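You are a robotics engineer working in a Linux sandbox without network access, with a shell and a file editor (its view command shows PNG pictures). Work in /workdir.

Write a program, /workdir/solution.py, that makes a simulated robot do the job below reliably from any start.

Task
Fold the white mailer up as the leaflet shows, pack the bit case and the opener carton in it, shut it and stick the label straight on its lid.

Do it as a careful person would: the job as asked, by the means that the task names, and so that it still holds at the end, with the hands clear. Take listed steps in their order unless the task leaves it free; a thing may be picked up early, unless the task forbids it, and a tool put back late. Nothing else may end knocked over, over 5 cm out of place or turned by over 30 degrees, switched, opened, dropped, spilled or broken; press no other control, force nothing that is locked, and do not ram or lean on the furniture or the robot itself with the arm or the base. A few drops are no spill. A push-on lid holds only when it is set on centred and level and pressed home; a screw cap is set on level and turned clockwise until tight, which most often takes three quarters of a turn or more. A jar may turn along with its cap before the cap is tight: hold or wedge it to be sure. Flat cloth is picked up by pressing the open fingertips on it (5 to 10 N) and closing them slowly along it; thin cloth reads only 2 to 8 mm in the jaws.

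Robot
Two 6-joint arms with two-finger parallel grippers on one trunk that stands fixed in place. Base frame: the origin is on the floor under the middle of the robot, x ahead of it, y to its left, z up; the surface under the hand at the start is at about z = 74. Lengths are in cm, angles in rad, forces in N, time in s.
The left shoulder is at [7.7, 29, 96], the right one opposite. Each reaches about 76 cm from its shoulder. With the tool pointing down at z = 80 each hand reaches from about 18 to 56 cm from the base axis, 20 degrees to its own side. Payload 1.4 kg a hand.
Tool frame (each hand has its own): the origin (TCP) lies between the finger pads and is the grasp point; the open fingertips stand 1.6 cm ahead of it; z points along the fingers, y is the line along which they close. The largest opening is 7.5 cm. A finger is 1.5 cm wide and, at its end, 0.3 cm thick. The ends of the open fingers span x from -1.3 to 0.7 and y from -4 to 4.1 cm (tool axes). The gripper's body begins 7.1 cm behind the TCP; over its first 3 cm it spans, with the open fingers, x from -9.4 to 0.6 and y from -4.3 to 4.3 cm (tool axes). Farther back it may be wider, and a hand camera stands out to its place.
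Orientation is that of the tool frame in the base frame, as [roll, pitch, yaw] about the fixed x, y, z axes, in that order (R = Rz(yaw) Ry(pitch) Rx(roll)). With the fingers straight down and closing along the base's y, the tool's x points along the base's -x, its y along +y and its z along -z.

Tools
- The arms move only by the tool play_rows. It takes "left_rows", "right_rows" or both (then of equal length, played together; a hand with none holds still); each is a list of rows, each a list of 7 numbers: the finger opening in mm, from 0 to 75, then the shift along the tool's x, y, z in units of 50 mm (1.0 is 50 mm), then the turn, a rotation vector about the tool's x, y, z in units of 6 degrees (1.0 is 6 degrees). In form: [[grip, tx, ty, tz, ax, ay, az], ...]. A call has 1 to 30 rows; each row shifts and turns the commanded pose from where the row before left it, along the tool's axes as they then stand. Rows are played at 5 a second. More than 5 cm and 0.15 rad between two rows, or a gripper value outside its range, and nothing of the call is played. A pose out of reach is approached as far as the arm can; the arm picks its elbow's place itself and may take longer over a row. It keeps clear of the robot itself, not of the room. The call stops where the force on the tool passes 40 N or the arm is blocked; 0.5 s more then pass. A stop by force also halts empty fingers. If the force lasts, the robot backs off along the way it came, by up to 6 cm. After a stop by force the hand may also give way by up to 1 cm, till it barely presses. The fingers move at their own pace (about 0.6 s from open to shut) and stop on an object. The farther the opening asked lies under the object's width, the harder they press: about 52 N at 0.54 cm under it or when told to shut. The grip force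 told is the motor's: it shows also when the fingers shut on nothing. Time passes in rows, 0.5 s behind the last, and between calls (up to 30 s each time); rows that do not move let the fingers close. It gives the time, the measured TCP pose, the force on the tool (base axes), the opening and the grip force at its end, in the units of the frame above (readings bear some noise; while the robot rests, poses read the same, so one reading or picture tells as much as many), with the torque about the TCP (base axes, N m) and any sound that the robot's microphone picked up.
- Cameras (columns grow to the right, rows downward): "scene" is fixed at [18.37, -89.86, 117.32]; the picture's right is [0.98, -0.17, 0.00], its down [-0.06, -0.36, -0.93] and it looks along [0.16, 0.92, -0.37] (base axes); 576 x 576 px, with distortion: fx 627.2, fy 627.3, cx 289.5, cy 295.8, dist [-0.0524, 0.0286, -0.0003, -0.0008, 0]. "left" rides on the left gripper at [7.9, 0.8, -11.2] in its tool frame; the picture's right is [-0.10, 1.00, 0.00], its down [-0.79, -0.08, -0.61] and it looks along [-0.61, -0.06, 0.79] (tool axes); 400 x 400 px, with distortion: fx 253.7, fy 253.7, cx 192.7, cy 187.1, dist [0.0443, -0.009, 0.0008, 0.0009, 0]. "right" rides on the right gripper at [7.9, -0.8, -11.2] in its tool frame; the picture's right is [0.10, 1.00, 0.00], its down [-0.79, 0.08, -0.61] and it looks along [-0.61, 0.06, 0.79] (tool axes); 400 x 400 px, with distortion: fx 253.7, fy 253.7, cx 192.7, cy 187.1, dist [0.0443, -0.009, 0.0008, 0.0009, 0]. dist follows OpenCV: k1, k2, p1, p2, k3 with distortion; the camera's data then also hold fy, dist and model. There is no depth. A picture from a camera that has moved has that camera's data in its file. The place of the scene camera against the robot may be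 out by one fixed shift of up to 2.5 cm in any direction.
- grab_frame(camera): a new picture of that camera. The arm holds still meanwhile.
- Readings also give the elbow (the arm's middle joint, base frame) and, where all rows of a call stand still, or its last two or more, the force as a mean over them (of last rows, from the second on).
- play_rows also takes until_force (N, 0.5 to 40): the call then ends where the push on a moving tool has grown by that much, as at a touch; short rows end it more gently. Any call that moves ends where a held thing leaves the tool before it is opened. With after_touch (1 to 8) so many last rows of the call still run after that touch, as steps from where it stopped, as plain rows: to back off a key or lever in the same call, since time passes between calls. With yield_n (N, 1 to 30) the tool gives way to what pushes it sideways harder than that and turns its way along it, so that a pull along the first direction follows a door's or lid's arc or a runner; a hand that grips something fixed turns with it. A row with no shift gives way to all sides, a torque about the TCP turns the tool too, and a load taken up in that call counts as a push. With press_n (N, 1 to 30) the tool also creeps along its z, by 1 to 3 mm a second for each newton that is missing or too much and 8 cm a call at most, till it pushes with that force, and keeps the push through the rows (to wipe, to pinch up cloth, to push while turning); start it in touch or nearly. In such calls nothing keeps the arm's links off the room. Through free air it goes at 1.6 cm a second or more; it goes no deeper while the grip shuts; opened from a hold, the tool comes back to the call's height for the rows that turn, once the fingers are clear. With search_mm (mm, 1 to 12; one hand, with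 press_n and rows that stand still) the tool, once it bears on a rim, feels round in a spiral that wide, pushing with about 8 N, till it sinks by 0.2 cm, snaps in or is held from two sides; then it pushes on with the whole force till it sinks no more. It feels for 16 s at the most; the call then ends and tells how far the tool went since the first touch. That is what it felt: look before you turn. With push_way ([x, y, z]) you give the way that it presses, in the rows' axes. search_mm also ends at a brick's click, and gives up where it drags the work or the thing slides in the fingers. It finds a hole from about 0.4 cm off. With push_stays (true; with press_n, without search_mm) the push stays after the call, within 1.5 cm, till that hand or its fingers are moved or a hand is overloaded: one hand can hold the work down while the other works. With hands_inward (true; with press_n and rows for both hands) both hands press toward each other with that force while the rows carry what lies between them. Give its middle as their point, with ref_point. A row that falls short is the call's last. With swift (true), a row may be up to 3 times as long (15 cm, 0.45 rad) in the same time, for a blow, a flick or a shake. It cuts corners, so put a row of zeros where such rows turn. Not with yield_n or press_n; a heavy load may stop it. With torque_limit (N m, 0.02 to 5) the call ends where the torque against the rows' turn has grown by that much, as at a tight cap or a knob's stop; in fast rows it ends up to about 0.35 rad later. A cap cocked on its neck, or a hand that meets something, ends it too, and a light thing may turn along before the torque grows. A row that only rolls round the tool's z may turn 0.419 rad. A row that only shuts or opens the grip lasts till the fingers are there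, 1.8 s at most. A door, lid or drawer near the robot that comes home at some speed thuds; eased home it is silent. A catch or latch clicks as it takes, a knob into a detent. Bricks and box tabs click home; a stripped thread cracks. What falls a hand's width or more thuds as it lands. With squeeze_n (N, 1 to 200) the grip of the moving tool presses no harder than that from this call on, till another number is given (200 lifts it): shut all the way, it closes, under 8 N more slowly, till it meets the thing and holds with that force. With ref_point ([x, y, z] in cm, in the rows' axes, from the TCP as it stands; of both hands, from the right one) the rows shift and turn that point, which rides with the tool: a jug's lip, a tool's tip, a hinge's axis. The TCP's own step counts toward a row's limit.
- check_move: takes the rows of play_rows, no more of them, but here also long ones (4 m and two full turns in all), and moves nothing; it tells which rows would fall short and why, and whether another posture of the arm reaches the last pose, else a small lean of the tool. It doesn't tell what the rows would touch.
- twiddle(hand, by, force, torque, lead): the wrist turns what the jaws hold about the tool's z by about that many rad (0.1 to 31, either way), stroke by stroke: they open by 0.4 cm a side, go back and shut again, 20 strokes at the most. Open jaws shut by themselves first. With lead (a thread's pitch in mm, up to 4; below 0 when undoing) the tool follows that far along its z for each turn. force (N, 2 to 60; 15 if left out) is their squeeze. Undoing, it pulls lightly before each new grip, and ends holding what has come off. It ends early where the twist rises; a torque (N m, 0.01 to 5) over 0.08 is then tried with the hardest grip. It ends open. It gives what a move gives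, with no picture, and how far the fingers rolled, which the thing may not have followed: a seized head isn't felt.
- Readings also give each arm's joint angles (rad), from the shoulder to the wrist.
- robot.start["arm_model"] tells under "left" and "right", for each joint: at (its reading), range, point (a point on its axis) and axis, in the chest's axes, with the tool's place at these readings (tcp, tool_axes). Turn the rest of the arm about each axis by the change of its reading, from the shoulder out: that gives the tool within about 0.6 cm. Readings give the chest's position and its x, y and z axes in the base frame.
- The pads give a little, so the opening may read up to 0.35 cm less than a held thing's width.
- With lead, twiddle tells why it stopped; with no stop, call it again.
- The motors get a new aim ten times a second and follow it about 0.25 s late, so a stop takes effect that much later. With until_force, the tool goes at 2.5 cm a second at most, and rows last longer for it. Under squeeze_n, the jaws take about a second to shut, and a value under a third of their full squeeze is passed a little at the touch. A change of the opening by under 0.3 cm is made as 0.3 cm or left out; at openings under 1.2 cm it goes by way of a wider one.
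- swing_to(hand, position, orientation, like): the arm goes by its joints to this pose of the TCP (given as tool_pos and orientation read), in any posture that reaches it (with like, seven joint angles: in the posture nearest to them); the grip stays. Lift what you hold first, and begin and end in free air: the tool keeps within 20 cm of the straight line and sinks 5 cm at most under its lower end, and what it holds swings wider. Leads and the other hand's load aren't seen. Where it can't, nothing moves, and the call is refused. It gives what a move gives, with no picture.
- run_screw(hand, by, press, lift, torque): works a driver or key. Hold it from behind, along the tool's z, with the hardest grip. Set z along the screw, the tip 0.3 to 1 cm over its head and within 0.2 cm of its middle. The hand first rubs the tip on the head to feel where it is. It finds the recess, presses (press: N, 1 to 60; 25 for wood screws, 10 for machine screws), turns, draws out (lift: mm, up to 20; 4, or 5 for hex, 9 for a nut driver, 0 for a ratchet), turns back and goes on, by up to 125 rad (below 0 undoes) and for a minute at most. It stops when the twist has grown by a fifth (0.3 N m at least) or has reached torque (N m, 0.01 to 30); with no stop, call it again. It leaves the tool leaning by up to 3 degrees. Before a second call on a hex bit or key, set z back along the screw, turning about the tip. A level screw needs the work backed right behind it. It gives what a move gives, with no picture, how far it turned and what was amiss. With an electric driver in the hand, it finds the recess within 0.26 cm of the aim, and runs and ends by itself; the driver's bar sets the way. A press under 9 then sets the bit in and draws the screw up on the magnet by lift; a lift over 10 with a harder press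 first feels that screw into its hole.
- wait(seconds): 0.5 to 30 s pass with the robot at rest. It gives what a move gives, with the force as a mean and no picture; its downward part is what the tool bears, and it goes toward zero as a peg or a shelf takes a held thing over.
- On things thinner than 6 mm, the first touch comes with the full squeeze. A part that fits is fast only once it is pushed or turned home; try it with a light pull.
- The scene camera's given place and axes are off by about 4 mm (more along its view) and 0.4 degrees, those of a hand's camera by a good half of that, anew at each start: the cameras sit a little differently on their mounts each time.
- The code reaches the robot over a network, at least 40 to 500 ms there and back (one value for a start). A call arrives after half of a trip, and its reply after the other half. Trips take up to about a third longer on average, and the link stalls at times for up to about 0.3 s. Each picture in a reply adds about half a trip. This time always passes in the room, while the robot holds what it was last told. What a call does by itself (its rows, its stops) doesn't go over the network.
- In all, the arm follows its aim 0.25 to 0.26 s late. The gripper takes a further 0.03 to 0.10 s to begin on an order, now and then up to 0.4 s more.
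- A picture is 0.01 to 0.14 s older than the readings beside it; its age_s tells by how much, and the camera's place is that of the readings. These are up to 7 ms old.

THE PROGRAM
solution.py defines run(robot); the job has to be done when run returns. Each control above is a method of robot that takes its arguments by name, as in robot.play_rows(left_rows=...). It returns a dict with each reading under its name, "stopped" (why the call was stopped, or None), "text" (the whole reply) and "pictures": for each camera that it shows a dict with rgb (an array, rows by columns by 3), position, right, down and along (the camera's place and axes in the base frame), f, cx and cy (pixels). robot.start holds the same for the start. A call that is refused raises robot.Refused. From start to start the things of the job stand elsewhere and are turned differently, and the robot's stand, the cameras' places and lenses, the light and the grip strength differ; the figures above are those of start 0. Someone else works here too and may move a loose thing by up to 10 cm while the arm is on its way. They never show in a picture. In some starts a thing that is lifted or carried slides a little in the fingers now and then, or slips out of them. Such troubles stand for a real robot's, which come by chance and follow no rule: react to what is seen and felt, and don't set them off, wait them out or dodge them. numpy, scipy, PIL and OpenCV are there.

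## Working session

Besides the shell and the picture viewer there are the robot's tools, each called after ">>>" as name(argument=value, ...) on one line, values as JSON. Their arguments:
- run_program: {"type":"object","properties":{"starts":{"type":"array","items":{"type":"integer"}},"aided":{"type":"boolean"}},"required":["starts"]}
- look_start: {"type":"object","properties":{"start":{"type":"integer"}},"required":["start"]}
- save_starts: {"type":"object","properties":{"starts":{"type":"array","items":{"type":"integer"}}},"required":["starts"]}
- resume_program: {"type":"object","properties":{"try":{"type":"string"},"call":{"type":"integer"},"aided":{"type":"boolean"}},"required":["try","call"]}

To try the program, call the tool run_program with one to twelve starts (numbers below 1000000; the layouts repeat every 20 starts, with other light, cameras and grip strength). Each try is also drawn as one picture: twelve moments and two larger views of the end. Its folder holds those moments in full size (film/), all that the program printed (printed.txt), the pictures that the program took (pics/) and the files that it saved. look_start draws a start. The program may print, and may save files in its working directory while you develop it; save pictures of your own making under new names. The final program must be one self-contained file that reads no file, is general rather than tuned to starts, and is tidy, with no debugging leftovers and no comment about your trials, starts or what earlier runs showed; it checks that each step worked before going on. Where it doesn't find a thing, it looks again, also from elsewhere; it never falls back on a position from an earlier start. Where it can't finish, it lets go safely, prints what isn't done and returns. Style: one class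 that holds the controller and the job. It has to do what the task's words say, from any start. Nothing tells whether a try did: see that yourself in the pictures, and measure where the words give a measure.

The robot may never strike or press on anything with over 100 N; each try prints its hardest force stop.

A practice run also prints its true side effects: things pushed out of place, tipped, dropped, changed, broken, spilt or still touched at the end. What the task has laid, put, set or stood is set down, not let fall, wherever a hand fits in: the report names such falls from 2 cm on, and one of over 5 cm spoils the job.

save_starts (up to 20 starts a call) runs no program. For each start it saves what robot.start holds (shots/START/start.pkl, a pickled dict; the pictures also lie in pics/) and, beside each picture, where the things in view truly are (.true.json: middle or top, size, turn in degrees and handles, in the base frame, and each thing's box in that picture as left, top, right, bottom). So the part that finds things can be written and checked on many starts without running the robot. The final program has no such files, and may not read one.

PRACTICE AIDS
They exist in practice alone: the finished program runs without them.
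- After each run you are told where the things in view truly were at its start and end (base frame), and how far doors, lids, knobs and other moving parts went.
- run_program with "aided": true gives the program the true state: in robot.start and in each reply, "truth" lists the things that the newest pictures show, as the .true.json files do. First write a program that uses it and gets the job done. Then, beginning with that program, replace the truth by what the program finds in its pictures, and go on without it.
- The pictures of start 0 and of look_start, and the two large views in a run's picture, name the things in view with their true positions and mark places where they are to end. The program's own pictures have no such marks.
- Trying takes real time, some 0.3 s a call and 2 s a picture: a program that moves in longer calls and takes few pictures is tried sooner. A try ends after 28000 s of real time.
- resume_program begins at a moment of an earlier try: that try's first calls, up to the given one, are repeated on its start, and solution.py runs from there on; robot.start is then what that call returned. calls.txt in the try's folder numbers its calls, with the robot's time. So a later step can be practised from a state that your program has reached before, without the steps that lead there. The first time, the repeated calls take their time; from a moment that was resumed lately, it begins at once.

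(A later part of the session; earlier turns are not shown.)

```bash
cd /workdir; cat dev/pipe.py
```

```text
from ex2 import *
rad=np.radians
L,R=H
def lidp(b,a,r,Y,p,tilt,g=75,side=1,F=0):
    o=Ry(90-a)@ori(-90,p,0)@Rx(tilt)
    return b.fin([5.4+r*np.cos(rad(a)),Y,0.13+r*np.sin(rad(a))],o,side,g),o,[0,0,-F]
K=np.array([(0,11.6,10.3,112,-22),(15,11.5,9,105,-18),(30,11.5,8,92,-14),(45,11.8,7,78,-10),(60,12.8,6.3,58,-4),(73,13.6,6,38,0)])
def KK(a): return [np.interp(a,K[:,0],K[:,i]) for i in range(5)]
def stepB(b):
    o=ori(22,0,-68); F=lambda p,o=o:b.fin(p,o,1,75)
    b.mv(L,([17,15,8],None),(F([15.5,16,5]),o),(F([15.5,15,1.5]),o),g=75,free=True)
    oh=ori(65,40,0)
    b.go(R,(b.tip[R][0]+[-2,0,4],None),([-1,-4,6],oh),([-1,-4,2],oh),g=50); b.mv(R,([-1,-4,0.4],oh),([-1,-4,0.4],oh,[0,0,-24]),step=0.7)
    b.mv(L,(F([15.5,15,0.3]),o),(F([17,10.3,0.3]),o),step=0.7); b.snap('under')
    P=lambda a,F=0:lidp(b,a,14,6,32,0,0,F=F)
    b.mv(L,*[lidp(b,*KK(a)) for a in np.linspace(6,66,11)],step=2); b.snap('up')
    b.mv(L,P(86),step=2); b.snap('around')
    b.mv(L,P(86),g=0); b.snap('pinch'); b.mv(L,P(88,8))
    b.mv(R,([-1,-4,1.5],oh),([-2,-10,10],oh),([-4,-26,16],ori(30,15,0)),free=True); b.snap('left')
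def stepE(b):
    P=lambda a,F=0:lidp(b,a,14,6,32,0,0,F=F)
    b.mv(L,*[P(a,9) for a in np.linspace(92,120,6)],step=1.5); b.snap('120')
    b.mv(L,*[P(a,8) for a in np.linspace(124,142,5)],step=1.5); b.snap('142'); b.pic('scene')
    b.upd(b.robot.wait(seconds=6)); b.angles('held')
    b.mv(L,*[P(a,5) for a in np.linspace(135,82,9)],step=2); b.snap('82')
def stepT(b):
    P=lambda a,F=0:lidp(b,a,14,6,32,0,0,F=F)
    b.mv(L,P(80),g=14); b.snap('loose')
    b.mv(L,lidp(b,72,13.3,6,46,0,14,-1),step=2); b.snap('72')
    b.mv(L,*[lidp(b,*KK(a),g=14,side=-1) for a in np.linspace(62,45,4)],step=2); b.snap('45')
    b.mv(L,*[lidp(b,*KK(a),g=30,side=-1) for a in np.linspace(45,22,4)],g=30,step=2); b.snap('22')
    b.mv(L,(b.tip[L][0]+[-2,9,1],None),step=1.5); b.snap('out')
    b.go(L,([10,26,16],ori(0,10,-20))); b.pic('scene'); b.angles('tipped'); log({k:(v['centre'],v.get('yaw')) for k,v in b.truth.items() if k in('white mailer','lid','front wall','back wall')})
def setframe(b,c,a):
    old=(b.c.copy(),b.a); b.c=np.array([c[0],c[1],74.]); b.a=a; Q=Rz(old[1]-a)
    b.tip={h:(Rz(-a)@(old[0]-b.c)+Q@t[0],Q@t[1],*[Q@f for f in t[2:]]) for h,t in b.tip.items()}
def wallp(h,th,F=0,X=-5.4,z=0.13,Y=4.5,p=35,r=3.2):
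    a=rad(th); sg=SG[h]
    return np.array([X,sg*Y,z])+r*np.array([-np.cos(a),0,np.sin(a)]),Ry(th-90)@ori(-90*sg,p,0),[0,0,-F]
def stepD(b):
    m=b.truth['white mailer']; a=m['yaw']+90; t=m['tilt']
    setframe(b,np.array(m['centre'])+Rz(a)@[5.4*np.cos(rad(t))-5.4,0,0],a)
    W=lambda t,r=3.2,F=0,th=None:wallp(R,t if th is None else th,F,5.4-10.8*np.cos(rad(t)),0.13+10.8*np.sin(rad(t)),r=r)
    b.mv(R,([-6,-16,22],ori(60,30,-10)),W(t,9),g=55,free=True)
    b.mv(R,W(t),step=1.5); b.snap('around'); b.mv(R,W(t),g=0); b.snap('pinched')
    b.mv(R,W(55),step=1.5)
    setframe(b,(37,2),0)
    b.mv(R,W(55),step=1.5); b.snap('moved')
    b.mv(R,*[W(x,th=55+(55-x)*0.3,F=min(3,(55-x)/5)) for x in np.linspace(50,0,8)],step=1.5); b.snap('down')
    b.mv(R,*[wallp(R,x,8) for x in np.linspace(75,104,5)],step=1.5); b.snap('104')
    b.mv(R,wallp(R,97,12),wallp(R,92,15)); b.snap('92'); b.pic('scene')
def mo(h,y,p,r): return ori(SG[h]*y,p,SG[h]*r)
def earp(h,k,th,e,rho=3.4,r=3.4,off=0.6):
    n=('L' if h==L else 'R')+('bear' if k>0 else 'fear')
    return pt({'front':th,'back':th,n:e},n,[k*(5.4+r),SG[h]*(9+rho),-off])
def stepEars(b,h,back=67):
    sg=SG[h]; m=lambda x,y,z:np.array([x,sg*y,z])
    o=mo(h,15,25,-52); o2=mo(h,25,35,-35); P=lambda e,th,**k:earp(h,1,th,e,**k)
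    b.go(h,(m(9,22,10),o),(P(-18,back)+m(0,4,0.5),o),(P(-18,back),o),g=0)
    b.mv(h,*[(P(e,th),o) for e,th in ((0,75),(20,82),(40,84),(60,84),(80,84))],(P(105,84),mo(h,20,30,-43)),(P(132,84),o2),step=1.2); b.snap('bear')
    b.upd(b.robot.wait(seconds=3))
    b.mv(h,(P(105,84),mo(h,20,30,-43)),(P(75,84),o),(P(55,84),o),(P(55,84)+m(0,4,3),o),step=1.5,free=True); b.snap('  rel')
    o=mo(h,-75,40,-5); P=lambda e,**k:earp(h,-1,90,e,**k)
    b.go(h,(m(-3,20,11),mo(h,-30,30,-25)),(P(-18)+m(0,4,3),o),(P(-18),o))
    b.mv(h,*[(P(e),o) for e in np.linspace(0,132,8)],step=1.2); b.snap('fear')
    b.upd(b.robot.wait(seconds=3))
    b.mv(h,*[(P(e),o) for e in (105,80,55)],(P(55)+m(0,4,4),o),step=1.5,free=True); b.snap('  rel'); b.pic('scene')
OTH={L:R,R:L}
def flapp(b,h,y,z,pitch=0,roll=-25,g=0,X=-1.5):
    o=mo(h,0,pitch,roll); return b.fin([X,SG[h]*y,z],o,-SG[h],g)+[0,SG[h]*0.3,0],o
def stepScoop(b,h,lean=68):
    k=OTH[h]; F=lambda *a,**kw:flapp(b,h,*a,**kw)
    b.mv(k,wallp(k,80,6),wallp(k,62,0),wallp(k,62,0,z=3.6)); b.snap('lifted')
    b.go(h,F(24,9,0,-30),F(25,3,0,-50),F(24,1.0,0,-50),g=0)
    b.mv(h,F(20.3,0.9,0,-50),step=1); b.snap('under')
    b.mv(k,wallp(k,64,0),wallp(k,lean,15),step=1); b.snap('down')
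    b.mv(h,F(19.8,1.8,0,-48),F(19,3,0,-42),F(17.8,4.8,5,-36),F(15.8,6.8,12,-30),step=1.2); b.snap('a')
    b.mv(h,F(13,8.7,18),step=1.2); b.snap('b')
def stepHalf(b,h):
    F=lambda *a:flapp(b,h,*a,g=65)
    b.mv(h,F(12,9,18,-20),g=65,step=1.2)
    b.mv(h,F(10,9.7,22,-15),F(7.5,9.7,25,-20),step=1.2); b.snap('c')
    b.mv(h,F(5.3,8.6,25,-22),F(4.0,7.0,25,-22),step=1.2); b.snap('d')
    for P1,P2 in (((4.0,5.8),(9.8,4.3)),((4.6,4.4),(9.7,3.7))):
        w,g=b.jaws(h,P1,P2,pitch=25,X=-1.5); b.mv(h,w,g=g,step=0.5); b.snap('r')
def lidq(b,h,a,r,Y,p,g=45,side=1,F=0):
    sg=SG[h]; o=Ry(90-a)@ori(-90*sg,p,0)
    return b.fin([5.4+r*np.cos(rad(a)),sg*Y,0.13+r*np.sin(rad(a))],o,side*sg,g),o,[0,0,-F]
def lean(h,t,f,F=0,r=3.2,dz=0):
    return wallp(h,t+f,F,5.4-10.8*np.cos(rad(t)),0.13+dz+10.8*np.sin(rad(t)),r=r)
def roofpt(t,f,r=4.3,off=0.13):
    a=rad(t+f); return np.array([5.4-10.8*np.cos(rad(t))-r*np.cos(a)-off*np.sin(a),0,0.13+10.8*np.sin(rad(t))+r*np.sin(a)-off*np.cos(a)])
def sidej(b,h,P1,P2,z=3,pitch=-22):
    """(depth,Y) of the inner faces of the inner and the outer fingertip, box on its back"""
    sg=SG[h]; d=np.subtract(P2,P1); c=np.add(P1,P2)/2; y=np.degrees(np.arctan2(-d[0],d[1]))
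    return ([5.3+c[0],sg*c[1],z],ori(sg*y,pitch*np.clip(1-y/90,0,1),0)),10*np.hypot(*d)
def backp(a,N=0,r=5.2,Y=-2.5,off=0.5):
    return [5.4+r*np.cos(rad(a))+off*np.sin(rad(a)),Y,0.13+r*np.sin(rad(a))-off*np.cos(rad(a))],ori(90,22,12),N*np.array([-0.25,0,-0.97])
def stepE2(b,top=157,N=28):
    P=lambda a,F=0:lidp(b,a,14,6,32,0,0,F=F)
    b.mv(L,P(92,0)); setframe(b,(36,-1),0); b.mv(L,P(92,0),P(92,9),step=1.5); b.snap('carried')
    b.mv(L,*[P(a,9) for a in np.linspace(98,139,9)],step=1.5); b.snap('139')
    o=backp(0)[1]
    b.go(R,([3,-14,14],o),backp(138,off=4)[:2],g=0)
    b.mv(R,backp(138),backp(142,12),step=1); b.snap('touch')
    b.mv(L,P(142),g=70); b.snap('open')
    b.mv(R,backp(149,20),backp(top,N),step=0.5); b.snap('press'); b.pic('scene')
    b.upd(b.robot.wait(seconds=6)); b.angles('held')
    b.mv(R,backp(149,14),backp(141,8),step=0.5); b.snap('back')
    b.mv(L,P(139),g=0); b.mv(L,P(139,8)); b.snap('pinch')
    b.mv(R,backp(138,off=4),([3,-14,14],o),([-4,-26,16],ori(30,15,0)),free=True)
    b.mv(L,*[P(a,5) for a in np.linspace(134,94,8)],step=2); b.snap('94')
    b.mv(L,P(94),g=50); b.snap('free'); b.mv(L,P(92),g=0)
def frontp(a,N=0,r=5.0,Y=-5.5,off=0.5):
    o=ori(90,np.interp(a,[25,110],[25,32]),np.interp(a,[25,80,150],[-36,-20,-10]))
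    return [-5.4-r*np.cos(rad(a))-off*np.sin(rad(a)),Y,0.13+r*np.sin(rad(a))-off*np.cos(rad(a))],o,N*np.array([0.28,0,-0.96])
def stepFront(b,top=155,N=26):
    def P(a,F=0,dz=0):
        p,o,f=lidp(b,a,14,6,32,0,0,F=F); return p+[0,0,dz],o,f
    b.mv(L,P(92,0,1.5),P(90,0,4),step=1.5); setframe(b,(39.3,2),8); b.mv(L,P(83,0,7.5),step=1.5); b.snap('lifted')
    o=frontp(0)[1]
    q=ori(90,22,-15); b.go(R,([-13,-9,10],q),([-13,-5.5,1.3],q),([-11.5,-5.5,1.0],ori(90,24,-26)),([-9.5,-5.5,0.9],o),g=0); b.snap('under')
    b.mv(L,P(83,0,0.3),P(83),step=1); b.snap('down')
    b.mv(L,P(82),g=45); p,q,_=P(82); o=ori(-90,32,0)
    b.go(L,(p+[0,10.5,1],q),([-2,15,10],o),([-0.5,4,3],o)); b.mv(L,([-0.5,4,2],o),g=0); b.snap('over')
    b.mv(L,([-0.5,4,0.45],o),([-0.5,4,0.45],o,[0,0,-28]),step=0.7); b.snap('held'); b.pic('scene')
    b.mv(R,*[frontp(a) for a in (22,32,45,60,75)],step=1); b.snap('broken')
    b.mv(R,frontp(55),frontp(35))
    o=ori(-90,32,8)
    b.mv(L,([-0.5,4,1.2],o),([2.8,5.5,1.2],o),([2.8,5.5,0.45],o),([2.8,5.5,0.45],o,[0,0,-26]),step=1); b.snap('moved')
    b.mv(R,*[frontp(a) for a in np.linspace(50,138,9)],frontp(146,14),frontp(top,N),step=1.5); b.snap('press')
    for i in range(3): b.upd(b.robot.wait(seconds=2.5)); b.angles('held'); log(b.where(R)[0])
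    b.mv(R,*[frontp(a) for a in np.linspace(142,72,8)],step=2.5); b.snap('rel'); b.pic('scene')
def stepFront(b,top=155,N=26):
    def P(a,F=0,dz=0):
        p,o,f=lidp(b,a,14,6,32,0,0,F=F); return p+[0,0,dz],o,f
    b.mv(L,P(92,0,1.5),P(90,0,4),step=1.5); setframe(b,(39.3,2),8); b.mv(L,P(86,0,3),P(86,0,0),step=1.5); b.snap('placed')
    W=lambda th,F=0,r=3.3:wallp(R,th,F,p=26,r=r,Y=5)
    o=W(44)[1]; J=lambda x,z:(np.array([x,-5,z])+3.75*np.array([np.sin(rad(44)),0,np.cos(rad(44))]),o)
    b.go(R,([-9,-9,12],W(70)[1]),J(-12.4,3),J(-12.4,0.9),g=75); b.snap('ready')
    b.mv(L,P(85,0,3),P(83,0,7.5),step=1.5); b.snap('lifted')
    b.mv(R,J(-9.3,0.9),step=1); b.snap('under')
    b.mv(L,P(83,0,0.3),P(83),step=1.2); b.snap('down')
    for g in (50,25):
        b.mv(R,(J(-9.3,0.9)[0]+(W(44)[0]-J(-9.3,0.9)[0])*(75-g)/75,o),g=g)
    b.mv(R,W(44),g=0); b.snap('pinched')
    b.mv(R,W(50,6),*[W(x,10) for x in (60,75,90)],step=1.5); b.snap('90')
    b.mv(L,P(79)); b.mv(L,P(81),g=45); p,q,_=P(81); o=ori(-90,32,8)
    b.go(L,(p+[0,10.5,1],q),([0,15,10],o),([2.6,5.5,3],o)); b.mv(L,([2.6,5.5,2],o),g=0); b.snap('over')
    b.mv(L,([2.6,5.5,0.45],o),([2.6,5.5,0.45],o,[0,0,-26]),step=0.7); b.snap('held')
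    b.mv(R,W(70,3),W(55)); b.mv(R,W(55),g=30); b.mv(R,W(60,r=8)); b.mv(R,W(60,r=8),g=0); b.snap('out')
    b.go(R,frontp(30,r=7.5)[:2],frontp(30)[:2])
    b.mv(R,*[frontp(a) for a in np.linspace(50,138,9)],frontp(146,14),frontp(top,N),step=1.5); b.snap('press')
    for i in range(3): b.upd(b.robot.wait(seconds=2.5)); b.angles('held'); log(b.where(R)[0])
    b.mv(R,*[frontp(a) for a in np.linspace(142,72,8)],step=2.5); b.snap('rel'); b.pic('scene')
def stepPinch(b,h):
    W=lambda th,F=0,r=3.2:wallp(h,th,F,r=r)
    b.mv(h,W(75,r=8.5),W(92,r=8.5),g=0,free=True); b.mv(h,W(92,r=8.5),g=35); b.mv(h,W(92),step=1.5); b.mv(h,W(92),g=0); b.mv(h,W(92,10)); b.snap('pinch')
def stepEars2(b,h,top=152,r=2.0,rho=3.7):
    sg=SG[h]; m=lambda x,y,z:np.array([x,sg*y,z])
    o=mo(h,45,0,-60); P=lambda e,th=84:earp(h,1,th,e,rho=rho,r=r)
    b.go(h,(m(9,22,10),o),(P(-52)+m(1,4,0.5),o),(P(-52),o),g=0)
    b.mv(h,*[(P(e),o) for e in np.linspace(-30,top,11)],step=1.2); b.snap('bear')
    b.upd(b.robot.wait(seconds=4)); b.angles('held')
    b.mv(h,*[(P(e),o) for e in (130,105,80,60)],(P(60)+m(0,4,3),o),step=1.5,free=True); b.snap('  rel')
    o=mo(h,-75,50,0); P=lambda e:earp(h,-1,90,e,rho=rho,r=r)
    b.go(h,(m(-3,20,11),mo(h,-30,30,-25)),(P(-52)+m(0,4,3),o),(P(-52),o))
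    b.mv(h,*[(P(e),mo(h,-75,50,np.interp(e,[110,150],[0,-15]))) for e in np.linspace(-30,top,11)],step=1.2); b.snap('fear')
    b.upd(b.robot.wait(seconds=4)); b.angles('held')
    b.mv(h,*[(P(e),o) for e in (130,105,80,60)],(P(60)+m(0,4,4),o),step=1.5,free=True); b.snap('  rel'); b.pic('scene')
def recentre(b):
    m=b.truth['white mailer']; setframe(b,m['centre'],m['yaw']+90)
def stepEars2(b,h,top=158,r=2.0,rho=3.6):
    sg=SG[h]; m=lambda x,y,z:np.array([x,sg*y,z]); recentre(b)
    O=lambda e:mo(h,np.interp(e,[-50,30,100],[0,12,35]),np.interp(e,[-50,100],[5,-8]),-58); P=lambda e,th=83:earp(h,1,th,e,rho=rho,r=r)
    o=O(-50); b.go(h,(m(9,19,6),o),(m(11,15,2.4),o),(m(10.8,11.6,2.2),o),g=0)
    b.mv(h,*[(P(e),O(e)) for e in np.linspace(-30,top,11)],step=1.2); b.snap('bear')
    b.upd(b.robot.wait(seconds=4)); b.angles('held'); o=O(100)
    b.mv(h,*[(P(e),o) for e in (130,105,80,60)],(P(60)+m(0,4,3),o),step=1.5,free=True); b.snap('  rel')
    o=mo(h,-75,50,0); P=lambda e:earp(h,-1,90,e,rho=rho,r=r)
    b.go(h,(m(-3,20,11),mo(h,-30,30,-25)),(P(-58)+m(-2,4,3),o),(P(-58)+m(-1,0,0),o))
    b.mv(h,*[(P(e),mo(h,-75,50,np.interp(e,[110,150],[0,-15]))) for e in np.linspace(-40,top,11)],step=1.2); b.snap('fear')
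    b.upd(b.robot.wait(seconds=4)); b.angles('held')
    b.mv(h,*[(P(e),o) for e in (130,105,80,60)],(P(60)+m(0,4,4),o),step=1.5,free=True); b.snap('  rel'); b.pic('scene')
def said(b): return [l for l in b.r['text'].split('\n') if not l.startswith(('left','right','chest','clock'))]
def stepRoll(b,h,X=-1):
    recentre(b)
    def J(P1,P2,step=0.5):
        w,g=b.jaws(h,P1,P2,pitch=25,X=X); b.mv(h,w,g=g,step=step); b.snap('r')
    F=lambda *a:flapp(b,h,*a,g=65,X=X)
    b.mv(h,F(12,9,18,-20),g=65,step=1.2)
    b.mv(h,F(10,9.7,22,-15),F(7.5,9.7,25,-20),step=1.2); b.snap('c')
    b.mv(h,F(5.3,8.6,25,-22),F(4.0,7.0,25,-22),step=1.2); b.snap('d')
    J((4.0,5.8),(9.8,4.3)); J((4.6,4.4),(9.7,3.7)); J((5.2,3.8),(9.8,3.4)); J((6.0,3.2),(9.8,3.0)); J((6.8,2.8),(9.8,2.7)); J((7.5,2.5),(9.8,2.5)); J((8.1,2.4),(9.6,2.4))
    b.d(h,[0,0,0],g=0); b.snap('shut'); log(said(b)); b.pic(OTH[h])
    b.d(h,[0,0,0],g=35); b.snap('open'); b.d(h,[0,0,8]);  b.snap('up'); b.pic(h); b.pic('scene')
def stepTap(b,h,X=5.9):
    sg=SG[h]; m=lambda x,y,z:np.array([x,sg*y,z]); o=mo(h,0,0,-58)
    b.go(h,(m(8.5,16,5),o),(m(8.5,7,4.2),o),g=0)
    b.mv(h,(m(X,7,4.2),o),step=0.8); b.snap('tap')
    b.mv(h,(m(8,7,4.2),o),(m(8,16,5),o),free=True); b.snap('  rel')
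def stepScoop(b,h,lean=90):
    k=OTH[h]; F=lambda *a,**kw:flapp(b,h,*a,**kw)
    b.mv(k,wallp(k,80,6),wallp(k,62,0),wallp(k,62,0,z=3.6)); b.snap('lifted')
    b.go(h,F(24,9,0,-30),F(25,3,0,-50),F(24,1.0,0,-50),g=0)
    b.mv(h,F(20.3,0.9,0,-50),step=1); b.snap('under')
    b.mv(k,wallp(k,64,0),wallp(k,lean,15),step=1); b.snap('down')
    b.mv(h,F(19.8,1.8,0,-48),F(19,3,5,-42),F(17.8,4.8,18,-36),F(15.8,6.8,30,-30),step=1.2); b.snap('a')
    b.mv(h,F(13,8.7,33),step=1.2); b.snap('b')
def stepRoll(b,h,X=-1,p=33):
    recentre(b)
    def J(P1,P2,step=0.5):
        w,g=b.jaws(h,P1,P2,pitch=p,X=X); b.mv(h,w,g=g,step=step); b.snap('r')
    F=lambda *a:flapp(b,h,*a,g=65,X=X)
    b.mv(h,F(12,9,p,-20),g=65,step=1.2)
    b.mv(h,F(10,9.7,p,-15),F(7.5,9.7,p,-20),step=1.2); b.snap('c')
    b.mv(h,F(5.3,8.6,p,-22),F(4.0,7.0,p,-22),step=1.2); b.snap('d')
    J((4.0,5.8),(9.8,4.3)); J((4.6,4.4),(9.7,3.7)); J((5.2,3.8),(9.8,3.4)); J((6.0,3.2),(9.8,3.0)); J((6.8,2.8),(9.8,2.7)); J((7.5,2.5),(9.8,2.5)); J((8.1,2.4),(9.6,2.4))
    b.d(h,[0,0,0],g=0); b.snap('shut')
    for i in range(2): b.r=b.robot.wait(seconds=1); b.upd(b.r); log(said(b),b.r[h+'_opening']); b.angles('w')
    b.d(h,[0,0,0],g=35); b.snap('open'); b.d(h,[0,0,8]);  b.snap('up'); b.pic(h); b.pic(OTH[h])
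def lid2(b,w,l,F=0,dz=0,r=7.7,Y=6,p=32):
    o=Ry(90-l)@ori(-90,p,0); c=lambda a:np.array([np.cos(rad(a)),0,np.sin(rad(a))])
    return np.array([5.4,Y,0.13+dz])+6.32*c(w)+r*c(l),o,[0,0,-F]
def stepE3(b,top=157,N=28,back=45):
< truncated lines 226-268 >
...0.5); b.snap('back')
    b.mv(R,backp(138,off=4),([3,-14,14],o),([-4,-26,16],ori(30,15,0)),free=True)
    b.mv(L,*[P(a,a-24,4) for a in np.linspace(134,96,8)],step=2); b.snap('94')
    b.mv(L,P(96,72),g=50); b.snap('free')
def stepFront2(b,top=156,N=27):
    P=lambda dz=0,w=95,l=72:lid2(b,w,l,0,dz)
    b.mv(L,P(),g=0)
    b.mv(L,P(1.5),P(4),step=1.5); setframe(b,(39.3,2),8); b.mv(L,P(4),P(0),step=1.5); b.snap('placed'); recentre(b)
    W=lambda th,F=0,r=3.3:wallp(R,th,F,p=26,r=r,Y=5)
    o=W(44)[1]; J=lambda x,z:(np.array([x,-5,z])+3.75*np.array([np.sin(rad(44)),0,np.cos(rad(44))]),o)
    b.go(R,([-9,-9,12],W(70)[1]),J(-12.4,3),J(-12.4,0.9),g=75); b.snap('ready')
    b.mv(L,P(3),P(6.5,l=70),step=1.5); b.snap('lifted')
    b.mv(R,J(-9.3,0.9),step=1); b.snap('under')
    b.mv(L,P(0.8),step=1.2); b.snap('down')
    for g in (50,25):
        b.mv(R,(J(-9.3,0.9)[0]+(W(44)[0]-J(-9.3,0.9)[0])*(75-g)/75,o),g=g)
    b.mv(R,W(44),g=0); b.snap('pinched')
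    b.mv(L,P(0.3),g=45)
    b.mv(R,W(50,6),*[W(x,10) for x in (60,75,90)],step=1.5); b.snap('90'); recentre(b)
    p,q,_=P(); o=ori(-90,32,8)
    b.go(L,(p+[0,9,3],q),([0,15,10],o),([2.6,5.5,3],o)); b.mv(L,([2.6,5.5,2],o),g=0); b.snap('over')
    b.mv(L,([2.6,5.5,0.45],o),([2.6,5.5,0.45],o,[0,0,-26]),step=0.7); b.snap('held')
    b.mv(R,W(88,r=3.8)); b.mv(R,W(88,r=3.8),g=20); b.mv(R,W(72,r=4.5),W(60,r=8),free=True); b.mv(R,W(60,r=8),g=0); b.snap('out')
    b.go(R,frontp(30,r=7.5)[:2],frontp(30)[:2])
    b.mv(R,*[frontp(a) for a in np.linspace(50,138,9)],frontp(146,14),frontp(top,N),step=1.5); b.snap('press')
    b.upd(b.robot.wait(seconds=6)); b.angles('held')
    b.mv(R,*[frontp(a) for a in np.linspace(142,72,8)],step=2.5); b.snap('rel'); b.pic('scene')
def stepHome(b,h):
    sg=SG[h]; o=mo(h,-80,8,10); P=lambda z,F=0:([-0.3,sg*8.9,z],o,[0,0,-F])
    b.go(h,([-1,sg*11,10.5],mo(h,-40,20,0)),P(8.5),g=0)
    b.mv(h,P(6.7),P(6.7,24),step=0.5); b.snap('press')
    b.mv(h,P(9)); b.snap('rel')
def stepRoll2(b,h,X=-1,p=33,N=12):
    recentre(b)
    def J(P1,P2,step=0.5,**kw):
        w,g=b.jaws(h,P1,P2,pitch=p,X=X); b.mv(h,w,g=g,step=step,**kw); b.snap('r%.1f'%b.r[h+'_opening'])
    F=lambda *a:flapp(b,h,*a,g=65,X=X)
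    b.mv(h,F(12,9,p,-20),g=65,step=1.2)
    b.mv(h,F(10,9.7,p,-15),F(7.5,9.7,p,-20),step=1.2); b.snap('c')
    b.mv(h,F(5.3,8.6,p,-22),F(4.0,7.0,p,-22),step=1.2); b.snap('d')
    J((4.0,5.8),(9.8,4.3)); J((4.6,4.2),(9.7,3.7)); J((5.2,3.2),(9.8,3.3)); J((6.0,2.4),(9.8,3.0)); J((6.8,2.5),(9.8,2.9)); J((7.5,2.75),(9.8,2.75)); J((8.1,2.9),(9.6,2.75))
    b.d(h,[0,0,0],g=0,squeeze_n=N); b.snap('shut%.2f'%b.r[h+'_opening'])
    w,g=b.jaws(h,(8.6,2.8),(9.45,2.8),pitch=p,X=X)
    b.mv(h,w); b.snap('level%.2f'%b.r[h+'_opening'])
    for dz in (0.6,1.2,1.8):
        b.mv(h,(w[0]-np.array([0,0,dz]),w[1]),step=0.3); b.snap('down%.2f'%b.r[h+'_opening']); log(said(b),b.r[h+'_contact_force'],b.where(h)[0])
    b.mv(h,(w[0]-np.array([0,0,0.6]),w[1]),g=35,squeeze_n=200); b.snap('open'); b.d(h,[0,0,8]);  b.snap('up')
def stepRoll2(b,h,X=-1,p=33):
    recentre(b)
    def J(P1,P2,step=0.5,**kw):
        w,g=b.jaws(h,P1,P2,pitch=p,X=X); b.mv(h,w,g=g,step=step,**kw); b.snap('r%.1f'%b.r[h+'_opening'])
    F=lambda *a:flapp(b,h,*a,g=65,X=X)
    b.mv(h,F(12,9,p,-20),g=65,step=1.2)
    b.mv(h,F(10,9.7,p,-15),F(7.5,9.7,p,-20),step=1.2)
    b.mv(h,F(5.3,8.6,p,-22),F(4.0,7.0,p,-22),step=1.2); b.snap('d')
    J((4.0,5.8),(9.8,4.3)); J((4.6,4.2),(9.7,3.7)); J((5.2,3.2),(9.8,3.3)); J((6.0,2.4),(9.8,2.8)); J((6.8,2.3),(9.8,2.6))
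def stepSeat(b,h,X=-1,p=33,N=14,z=2.4):
    Q=lambda y,z,r,F=0:([X,SG[h]*y,z],Rx(SG[h]*r)@ori(0,p,0),[0,0,-F])
    S=lambda t:(b.snap(t+'%.2f'%b.r[h+'_opening']),log(said(b),b.r[h+'_contact_force'],b.where(h)[0]))
    b.mv(h,Q(8.6,z,5),g=0); S('shut')
    b.mv(h,Q(8.8,z,0),Q(9.0,z,-6),step=0.1); S('roll')
    b.mv(h,Q(9.0,z,0),step=0.1); S('level')
    b.mv(h,Q(9.0,z,0),squeeze_n=N); S('light')
    for dz in (0.7,1.4):
        b.mv(h,Q(9.0,z-dz,0,12),step=0.3); S('down')
    b.mv(h,Q(9,z,0),g=35,squeeze_n=200); b.snap('open'); b.d(h,[0,0,8]);  b.snap('up')
def sidep(h,z=3,F=0,X=-1,p=33,y=9.0,r=0): return np.array([X,SG[h]*y,z]),Rx(SG[h]*r)@ori(0,p,0),[0,0,-F]
def stepSwap(b,to=(38,15),a=0):
    recentre(b)
    b.mv(L,sidep(L,9),g=35); b.mv(L,sidep(L)); b.mv(L,sidep(L),g=0); b.snap('pinched')
    W=lambda th,F=0,r=3.2:wallp(R,th,F,r=r)
    b.mv(R,W(90),g=30); b.mv(R,W(90,r=9),([-8,-16,14],ori(45,20,0)),free=True); b.snap('free')
    b.mv(L,sidep(L,4)); setframe(b,to,a); b.mv(L,sidep(L,4),sidep(L,3),sidep(L,3,12),step=2); b.snap('carried')
def stepScoop2(b,h):
    k=OTH[h]; F=lambda *a,**kw:flapp(b,h,*a,**kw); recentre(b); p=b.where(k)[0]
    S=lambda z,F=0:sidep(k,z,F,X=p[0])
    b.mv(k,S(3),S(6.5)); b.snap('lifted')
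    b.go(h,F(24,9,0,-30),F(25,3,0,-50),F(24,1.0,0,-50),g=0)
    b.mv(h,F(20.3,0.9,0,-50),step=1); b.snap('under')
    b.mv(k,S(3),S(3,15),step=1); b.snap('down')
    b.mv(h,F(19.8,1.8,0,-48),F(19,3,5,-42),F(17.8,4.8,18,-36),F(15.8,6.8,30,-30),step=1.2); b.snap('a')
    b.mv(h,F(13,8.7,33),step=1.2); b.snap('b')
def stepSeat(b,h,X=-1,p=33,N=14,z=2.4):
    Q=lambda y,z,r,F=0:sidep(h,z,F,X,p,y,r)
    S=lambda t:(b.snap(t+'%.2f'%b.r[h+'_opening']),log(said(b),b.r[h+'_contact_force'],b.where(h)[0]))
    b.mv(h,Q(8.6,z,5),g=0); S('shut')
    b.mv(h,Q(8.8,z,0),Q(9.0,z,-4),Q(9.0,z,0),step=0.1); S('level')
    b.mv(h,Q(9.0,z,0),squeeze_n=N)
    b.mv(h,Q(9.0,z-1,0,14),step=0.3); S('down')
    b.mv(h,Q(9,z,0),g=35,squeeze_n=200); b.snap('open'); b.d(h,[0,0,8]);  b.snap('up')
from endg import lidf,wingp
def stepCentre(b,to=(35,0),a=0):
    b.mv(R,([-5,-42,16],ori(30,15,0)),free=True,step=4)
    recentre(b); X=b.where(L)[0][0]
    b.mv(L,sidep(L,3,X=X),sidep(L,4,X=X)); setframe(b,to,a); b.mv(L,sidep(L,4,X=X),sidep(L,3,X=X),step=2); b.mv(L,sidep(L,3,X=X),g=35); b.mv(L,sidep(L,11,X=X),free=True); b.snap('centred')
def stepPack(b,name,z,N,X=0.3):
    t=b.truth[name]; p=Rz(-b.a)@(np.array(t['centre'])-b.c); y=(t['yaw']-b.a+130)%180-130; o=ori(y,15,0); g=t['size'][1]*10
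    at=lambda z:(np.array([p[0],p[1],z]),o)
    b.mv(L,(b.tip[L][0]+[0,4,2],None),at(10),at(4),g=75,free=True,step=4); b.mv(L,at(0.6),step=1); b.mv(L,at(0.6),g=0,squeeze_n=N); log('held',b.r['left_opening'],b.r['left_finger_force'])
    recentre(b); o2=ori(-90,15,0); w=b.r['left_opening']
    b.mv(L,(b.tip[L][0]+[0,0,10],None),([X,12,11],o2),([X,0,10],o2),step=3); b.mv(L,([X,0,z+0.55],o2),step=1.2)
    b.mv(L,([X,0,z+0.55],o2),g=w*10+10,squeeze_n=200); b.mv(L,([X,0,10],o2),free=True); log(name,Rz(-b.a)@(np.array(b.truth[name]['centre'])-b.c),b.truth[name]['yaw']-b.a,b.truth[name]['tilt'])
def sqp(h,e,Y,n,g=None,s=5.2,p=60,f=15):
    sg=SG[h]; H0,S,N=lidf(e); o=Ry(90-e)@Rz(sg*f)@ori(-90*sg,p,0)
    if g is None: g=10*((8.15-Y)*np.sin(rad(f))+(n+0.2)*np.cos(rad(f)))
    return (H0+s*S+[0,sg*Y,0]+N*n-g/20*(N*np.cos(rad(f))-[0,sg*np.sin(rad(f)),0]),o),g
def stepWings(b):
    recentre(b); A=b.ang(); e=A['back']+A['lid']; W=lambda h,f,**k:wingp(h,e,f,p=-10,**k)
    up=lambda w,z:(w[0]+[0,0,z],w[1])
    b.two({L:[([-2,14,14],ori(-30,20,0)),up(W(L,28,dY=9),2),W(L,28,dY=5)],R:[([-2,-24,16],ori(30,20,0)),up(W(R,28,dY=9),2),W(R,28,dY=5)]},{L:75,R:75}); b.snap('ready')
    b.two({h:[W(h,28),W(h,35)] for h in H},step=1.2); b.snap('astride')
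    b.two({h:[W(h,35)] for h in H},{L:0,R:0}); b.snap('pinched')
    b.two({L:[W(L,f) for f in np.linspace(45,125,9)],R:[W(R,40)]}); b.snap('L125'); b.upd(b.robot.wait(seconds=3))
    b.two({L:[W(L,f) for f in np.linspace(115,45,8)],R:[W(R,f) for f in np.linspace(40,110,8)]+[W(R,125)]}); b.snap('R125'); b.upd(b.robot.wait(seconds=3))
    b.two({L:[W(L,65)],R:[W(R,f) for f in np.linspace(115,65,6)]}); b.two({h:[W(h,65)] for h in H},{L:30,R:30})
    b.two({h:[W(h,65,d=8)] for h in H}); b.snap('wrenched'); b.pic('scene')
def stepSqueeze(b):
    recentre(b); A=b.ang(); e=A['back']+A['lid']
    b.two({h:[(wingp(h,e,50,d=10,p=-10)[0],None),sqp(h,e,15,3.6,g=50)[0]] for h in H},{L:50,R:50}); b.snap('ready')
    b.two({h:[sqp(h,e,8.5,3.6,g=50)[0]] for h in H},step=1); b.snap('in')
    for Y,n in ((7,3.5),(5.8,2.8),(5,2),(4.6,1.3)):
        g=sqp(L,e,Y,n)[1]; b.two({h:[sqp(h,e,Y,n)[0]] for h in H},{L:g,R:g},step=0.5); b.snap('sq')
    b.upd(b.robot.wait(seconds=5))
    b.two({h:[sqp(h,e,5.8,2.8,g=50)[0],sqp(h,e,8,3.6,g=50)[0],sqp(h,e,14,3.6,g=50)[0]] for h in H},{L:50,R:50},step=1.2); b.snap('rel'); b.pic('scene')
from endg import tuckp
def stepTuck(b,to=(36,0),a=0,p=46):
    b.mv(R,([-3,-24,16],ori(30,15,0)),free=True); b.mv(R,([-3,-36,18],ori(60,30,0)),free=True)
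    recentre(b); X=b.where(L)[0][0]
    b.mv(L,sidep(L,3,X=X),sidep(L,4,X=X)); setframe(b,to,a); b.mv(L,sidep(L,4,X=X),sidep(L,3,X=X),sidep(L,3,12,X=X),step=2); recentre(b)
    A=b.ang(); e=A['back']+A['lid']; T=lambda e,t,**k:tuckp(e,t,p=p,**k)
    b.go(R,T(e,32,r=4,Y=-16),T(e,32,r=2.2,Y=-11),g=75); b.mv(R,T(e,32),step=1.5); b.snap('astride')
    b.mv(R,T(e,32),g=0); b.snap('pinched')
    b.mv(R,*[T(e+(47-e)*k,32+78*k) for k in np.linspace(0.1,1,10)]); b.snap('folded'); b.upd(b.robot.wait(seconds=3))
    b.mv(R,*[T(47+(e-47)*k,110-48*k) for k in np.linspace(0.2,1,5)]); b.mv(R,T(e,62),g=30); b.mv(R,T(e,62,r=5,Y=-12),([-3,-30,16],ori(30,15,0)),free=True); b.snap('rel')
    X=b.where(L)[0][0]; b.mv(L,sidep(L,3,X=X)); b.mv(L,sidep(L,3,X=X),g=35); b.mv(L,sidep(L,11,X=X),free=True)
def stepWings(b):
    recentre(b); A=b.ang(); e=A['back']+A['lid']; W=lambda h,f,**k:wingp(h,e,f,p=-3,s=5.3,**k)
    up=lambda w,z:(w[0]+[0,0,z],w[1])
    b.two({L:[([-2,14,14],ori(-30,20,0)),up(W(L,28,dY=9),2),W(L,28,dY=5)],R:[([-2,-24,16],ori(30,20,0)),up(W(R,28,dY=9),2),W(R,28,dY=5)]},{L:75,R:75})
    b.two({h:[W(h,28),W(h,35)] for h in H},step=1.2); b.snap('astride')
    b.two({h:[W(h,35)] for h in H},{L:0,R:0}); b.snap('pinched')
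    b.two({L:[W(L,f) for f in np.linspace(45,120,9)],R:[W(R,40)]}); b.snap('L125'); b.upd(b.robot.wait(seconds=3))
    b.two({L:[W(L,f) for f in np.linspace(110,45,8)],R:[W(R,f) for f in np.linspace(40,110,8)]+[W(R,120)]}); b.snap('R125'); b.upd(b.robot.wait(seconds=3))
    b.two({L:[W(L,65)],R:[W(R,f) for f in np.linspace(110,65,6)]}); b.two({h:[W(h,65)] for h in H},{L:30,R:30})
    b.two({h:[W(h,65,d=8)] for h in H}); b.snap('wrenched')
def stepSqueeze(b,top=125):
    recentre(b); A=b.ang(); e=A['back']+A['lid']; S=lambda h,e,Y,n,g=None:sqp(h,e,Y,n,g,s=4.6,p=77,f=20)
    b.two({h:[(wingp(h,e,50,d=10,p=-10)[0],None),S(h,e,14,3.6,g=50)[0]] for h in H},{L:50,R:50}); b.snap('ready')
    b.two({h:[S(h,e,8.5,3.6,g=50)[0]] for h in H},step=1); b.snap('in')
    for Y,n in ((7,3.5),(5.8,2.8),(5,2),(4.6,1.3)):
        g=S(L,e,Y,n)[1]; b.two({h:[S(h,e,Y,n)[0]] for h in H},{L:g,R:g},step=0.5); b.snap('sq')
    for e1,e2 in ((e+8,85),(93,top)):
        b.two({h:[S(h,x,4.6,1.3)[0] for x in np.linspace(e1,e2,5)] for h in H}); b.snap('fwd')
    b.upd(b.robot.wait(seconds=4))
    b.two({h:[S(h,top-5,5.8,2.8,g=50)[0],S(h,top-15,8,3.2,g=50)[0],S(h,top-15,14,3.2,g=50)[0]] for h in H},{L:50,R:50},step=1.2); b.snap('rel'); b.pic('scene')
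def stepSqueeze(b,top=135):
    recentre(b); A=b.ang(); e=A['back']+A['lid']; S=lambda h,e,Y,n,g=None:sqp(h,e,Y,n,g,s=4.8,p=73,f=np.interp(e,[80,115],[12,0]))
    b.two({h:[(wingp(h,e,50,d=10,p=-10)[0],None),S(h,e,13.5,3.5,g=55)[0]] for h in H},{L:55,R:55}); b.snap('ready')
    b.two({h:[S(h,e,8.5,3.5,g=55)[0],S(h,e,6.1,3.3,g=55)[0]] for h in H},step=1); b.snap('in')
    for Y,n in ((5.6,2.8),(5,2),(4.6,1.3)):
        g=S(L,e,Y,n)[1]; b.two({h:[S(h,e,Y,n)[0]] for h in H},{L:g,R:g},step=0.5); b.snap('sq')
    for e1,e2 in ((e+8,85),(93,110),(115,top)):
        g=S(L,e2,4.6,1.3)[1]; b.two({h:[S(h,x,4.6,1.3)[0] for x in np.linspace(e1,e2,4)] for h in H},{L:g,R:g}); b.snap('fwd')
    b.upd(b.robot.wait(seconds=4))
    b.two({h:[S(h,top-5,5.8,2.8,g=40)[0],S(h,top-15,8,3.2,g=40)[0],S(h,top-15,14,3.2,g=40)[0]] for h in H},{L:40,R:40},step=1.2); b.snap('rel'); b.pic('scene')
def pushp(e,s=5.5,F=0,Y=3.5,bw=85):
    H0,S,N=lidf(e,bw); return H0+s*S-N*0.55+[0,Y,0],ori(-90,45,0),[0,0,-F]
def tipp(e,t,bw=85):
    H0,S,N=lidf(e,bw); a=rad(e+t); return H0+10.43*S+5.7*np.array([np.cos(a),0,np.sin(a)])
def stepShut(b,e1=137):
    recentre(b); A=b.ang(); e=A['back']+A['lid']; t=A['tuck']; o=ori(90,45,0)
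    G=lambda t,dx=0:(tipp(e1,t)+[-0.4+dx,-3.5,-1.3],o)
    b.go(L,*jw(b,L,([8,16,14],pushp(0)[1])),pushp(e-25)[:2],g=0)
    b.go(R,*jw(b,R,([-8,-16,12],o)),G(t,-2.5),g=0)
    b.mv(L,*[pushp(x) for x in np.linspace(e-10,e1,6)],step=1); b.snap('pushed')
    b.mv(R,G(t,-0.3),*[G(x) for x in np.linspace(t,85,4)],step=0.8); b.snap('85')
    b.mv(R,*[G(x) for x in np.linspace(90,106,3)],step=0.8); b.snap('106'); b.pic('scene')
    b.mv(L,*[pushp(x) for x in np.linspace(e1+5,152,3)],step=0.5); b.snap('152')
    b.mv(L,*[pushp(x) for x in np.linspace(157,165,2)],step=0.5); b.snap('165')
    b.mv(R,(b.tip[R][0]+[-3,0,1],o),([-8,-14,12],o),free=True); b.snap('off')
    b.mv(L,pushp(172),pushp(180),pushp(180,F=12),step=0.5); b.snap('down')
    b.mv(L,pushp(170,9),pushp(180,9),pushp(180,9,15),step=1); b.snap('down'); b.upd(b.robot.wait(seconds=6))
    b.mv(L,pushp(180,9),pushp(160,9),pushp(130,9),step=0.7); b.snap('rel'); b.upd(b.robot.wait(seconds=3)); b.snap('later'); b.pic('scene')
def jw(b,h,w,n=6):
    """way points from the present command to w, straight in joint space"""
    Q=Rz(b.a); f=lambda w:aik(h,b.c+Q@np.array(w[0],float)-Q@w[1]@[0,0,1.6],Q@w[1])[0]
    q0,q1=f(b.tip[h]),f(w); out=[]
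    for k in np.arange(1,n+1)/n:
        p,R_=afk(h,q0+(q1-q0)*k); out.append((Q.T@(p+R_@[0,0,1.6]-b.c),Q.T@R_))
    return out
def guidep(e,t,r=3.6,bw=85,Y=0):
    H0,S,N=lidf(e,bw); a=rad(e+t); u=np.array([np.cos(a),0,np.sin(a)]); m=np.array([np.sin(a),0,-np.cos(a)])
    return H0+10.43*S+r*u+m*np.interp(e+t,[180,250],[0.6,0.45])+[0,Y,0],Ry(-np.interp(e+t,[190,240],[0,15]))@ori(90,45,0)
def stepShut(b):
    recentre(b); A=b.ang(); e=A['back']+A['lid']; t=A['tuck']; o=ori(-90,45,0)
    b.go(L,*jw(b,L,([11,16,11],o)),g=0)
    p,q=guidep(e,t); b.go(R,*jw(b,R,(p+[0,-14,1],q)),(p+[0,-4,2],q),g=0)
    b.mv(R,(p+[0,0,0.7],q),*[guidep(x,t+(x-e)*0.25) for x in np.linspace(e,135,6)],step=1); b.snap('135'); t=t+(135-e)*0.25
    b.go(L,([9,2,5],o),([7.5,-1,2.5],o)); b.mv(L,([6.8,-1,2.5],o),step=0.5); b.snap('backed')
    b.mv(R,*[guidep(135+(x-t)*0.15,x) for x in np.linspace(t,106,6)],step=0.7); b.snap('106'); b.pic('scene')
    b.mv(R,guidep(146,106),guidep(151,105),step=0.5); b.snap('151')
    b.mv(R,guidep(156,103),guidep(159,101),step=0.5); b.snap('159'); b.pic('scene')
    b.mv(R,(b.tip[R][0]+[-1.5,0,0.3],None),step=0.5); b.snap('off')
    q=ori(90,35,0); b.mv(R,([-6.5,0,13],q),([-3,0,12.5],q),free=True); b.snap('over')
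    b.mv(L,([9,6,5],o),([9,18,12],o),free=True)
    b.mv(R,([-3,0,10],q),([-3.5,0,7],q),step=0.7); b.snap('down'); b.mv(R,([-3.5,0,6.9],q,[0,0,-15])); b.snap('pressed'); b.upd(b.robot.wait(seconds=6))
    b.mv(R,([-3.5,0,7],q),([-3.5,0,12],q),step=0.7); b.snap('rel'); b.upd(b.robot.wait(seconds=3)); b.snap('later'); b.pic('scene')
```

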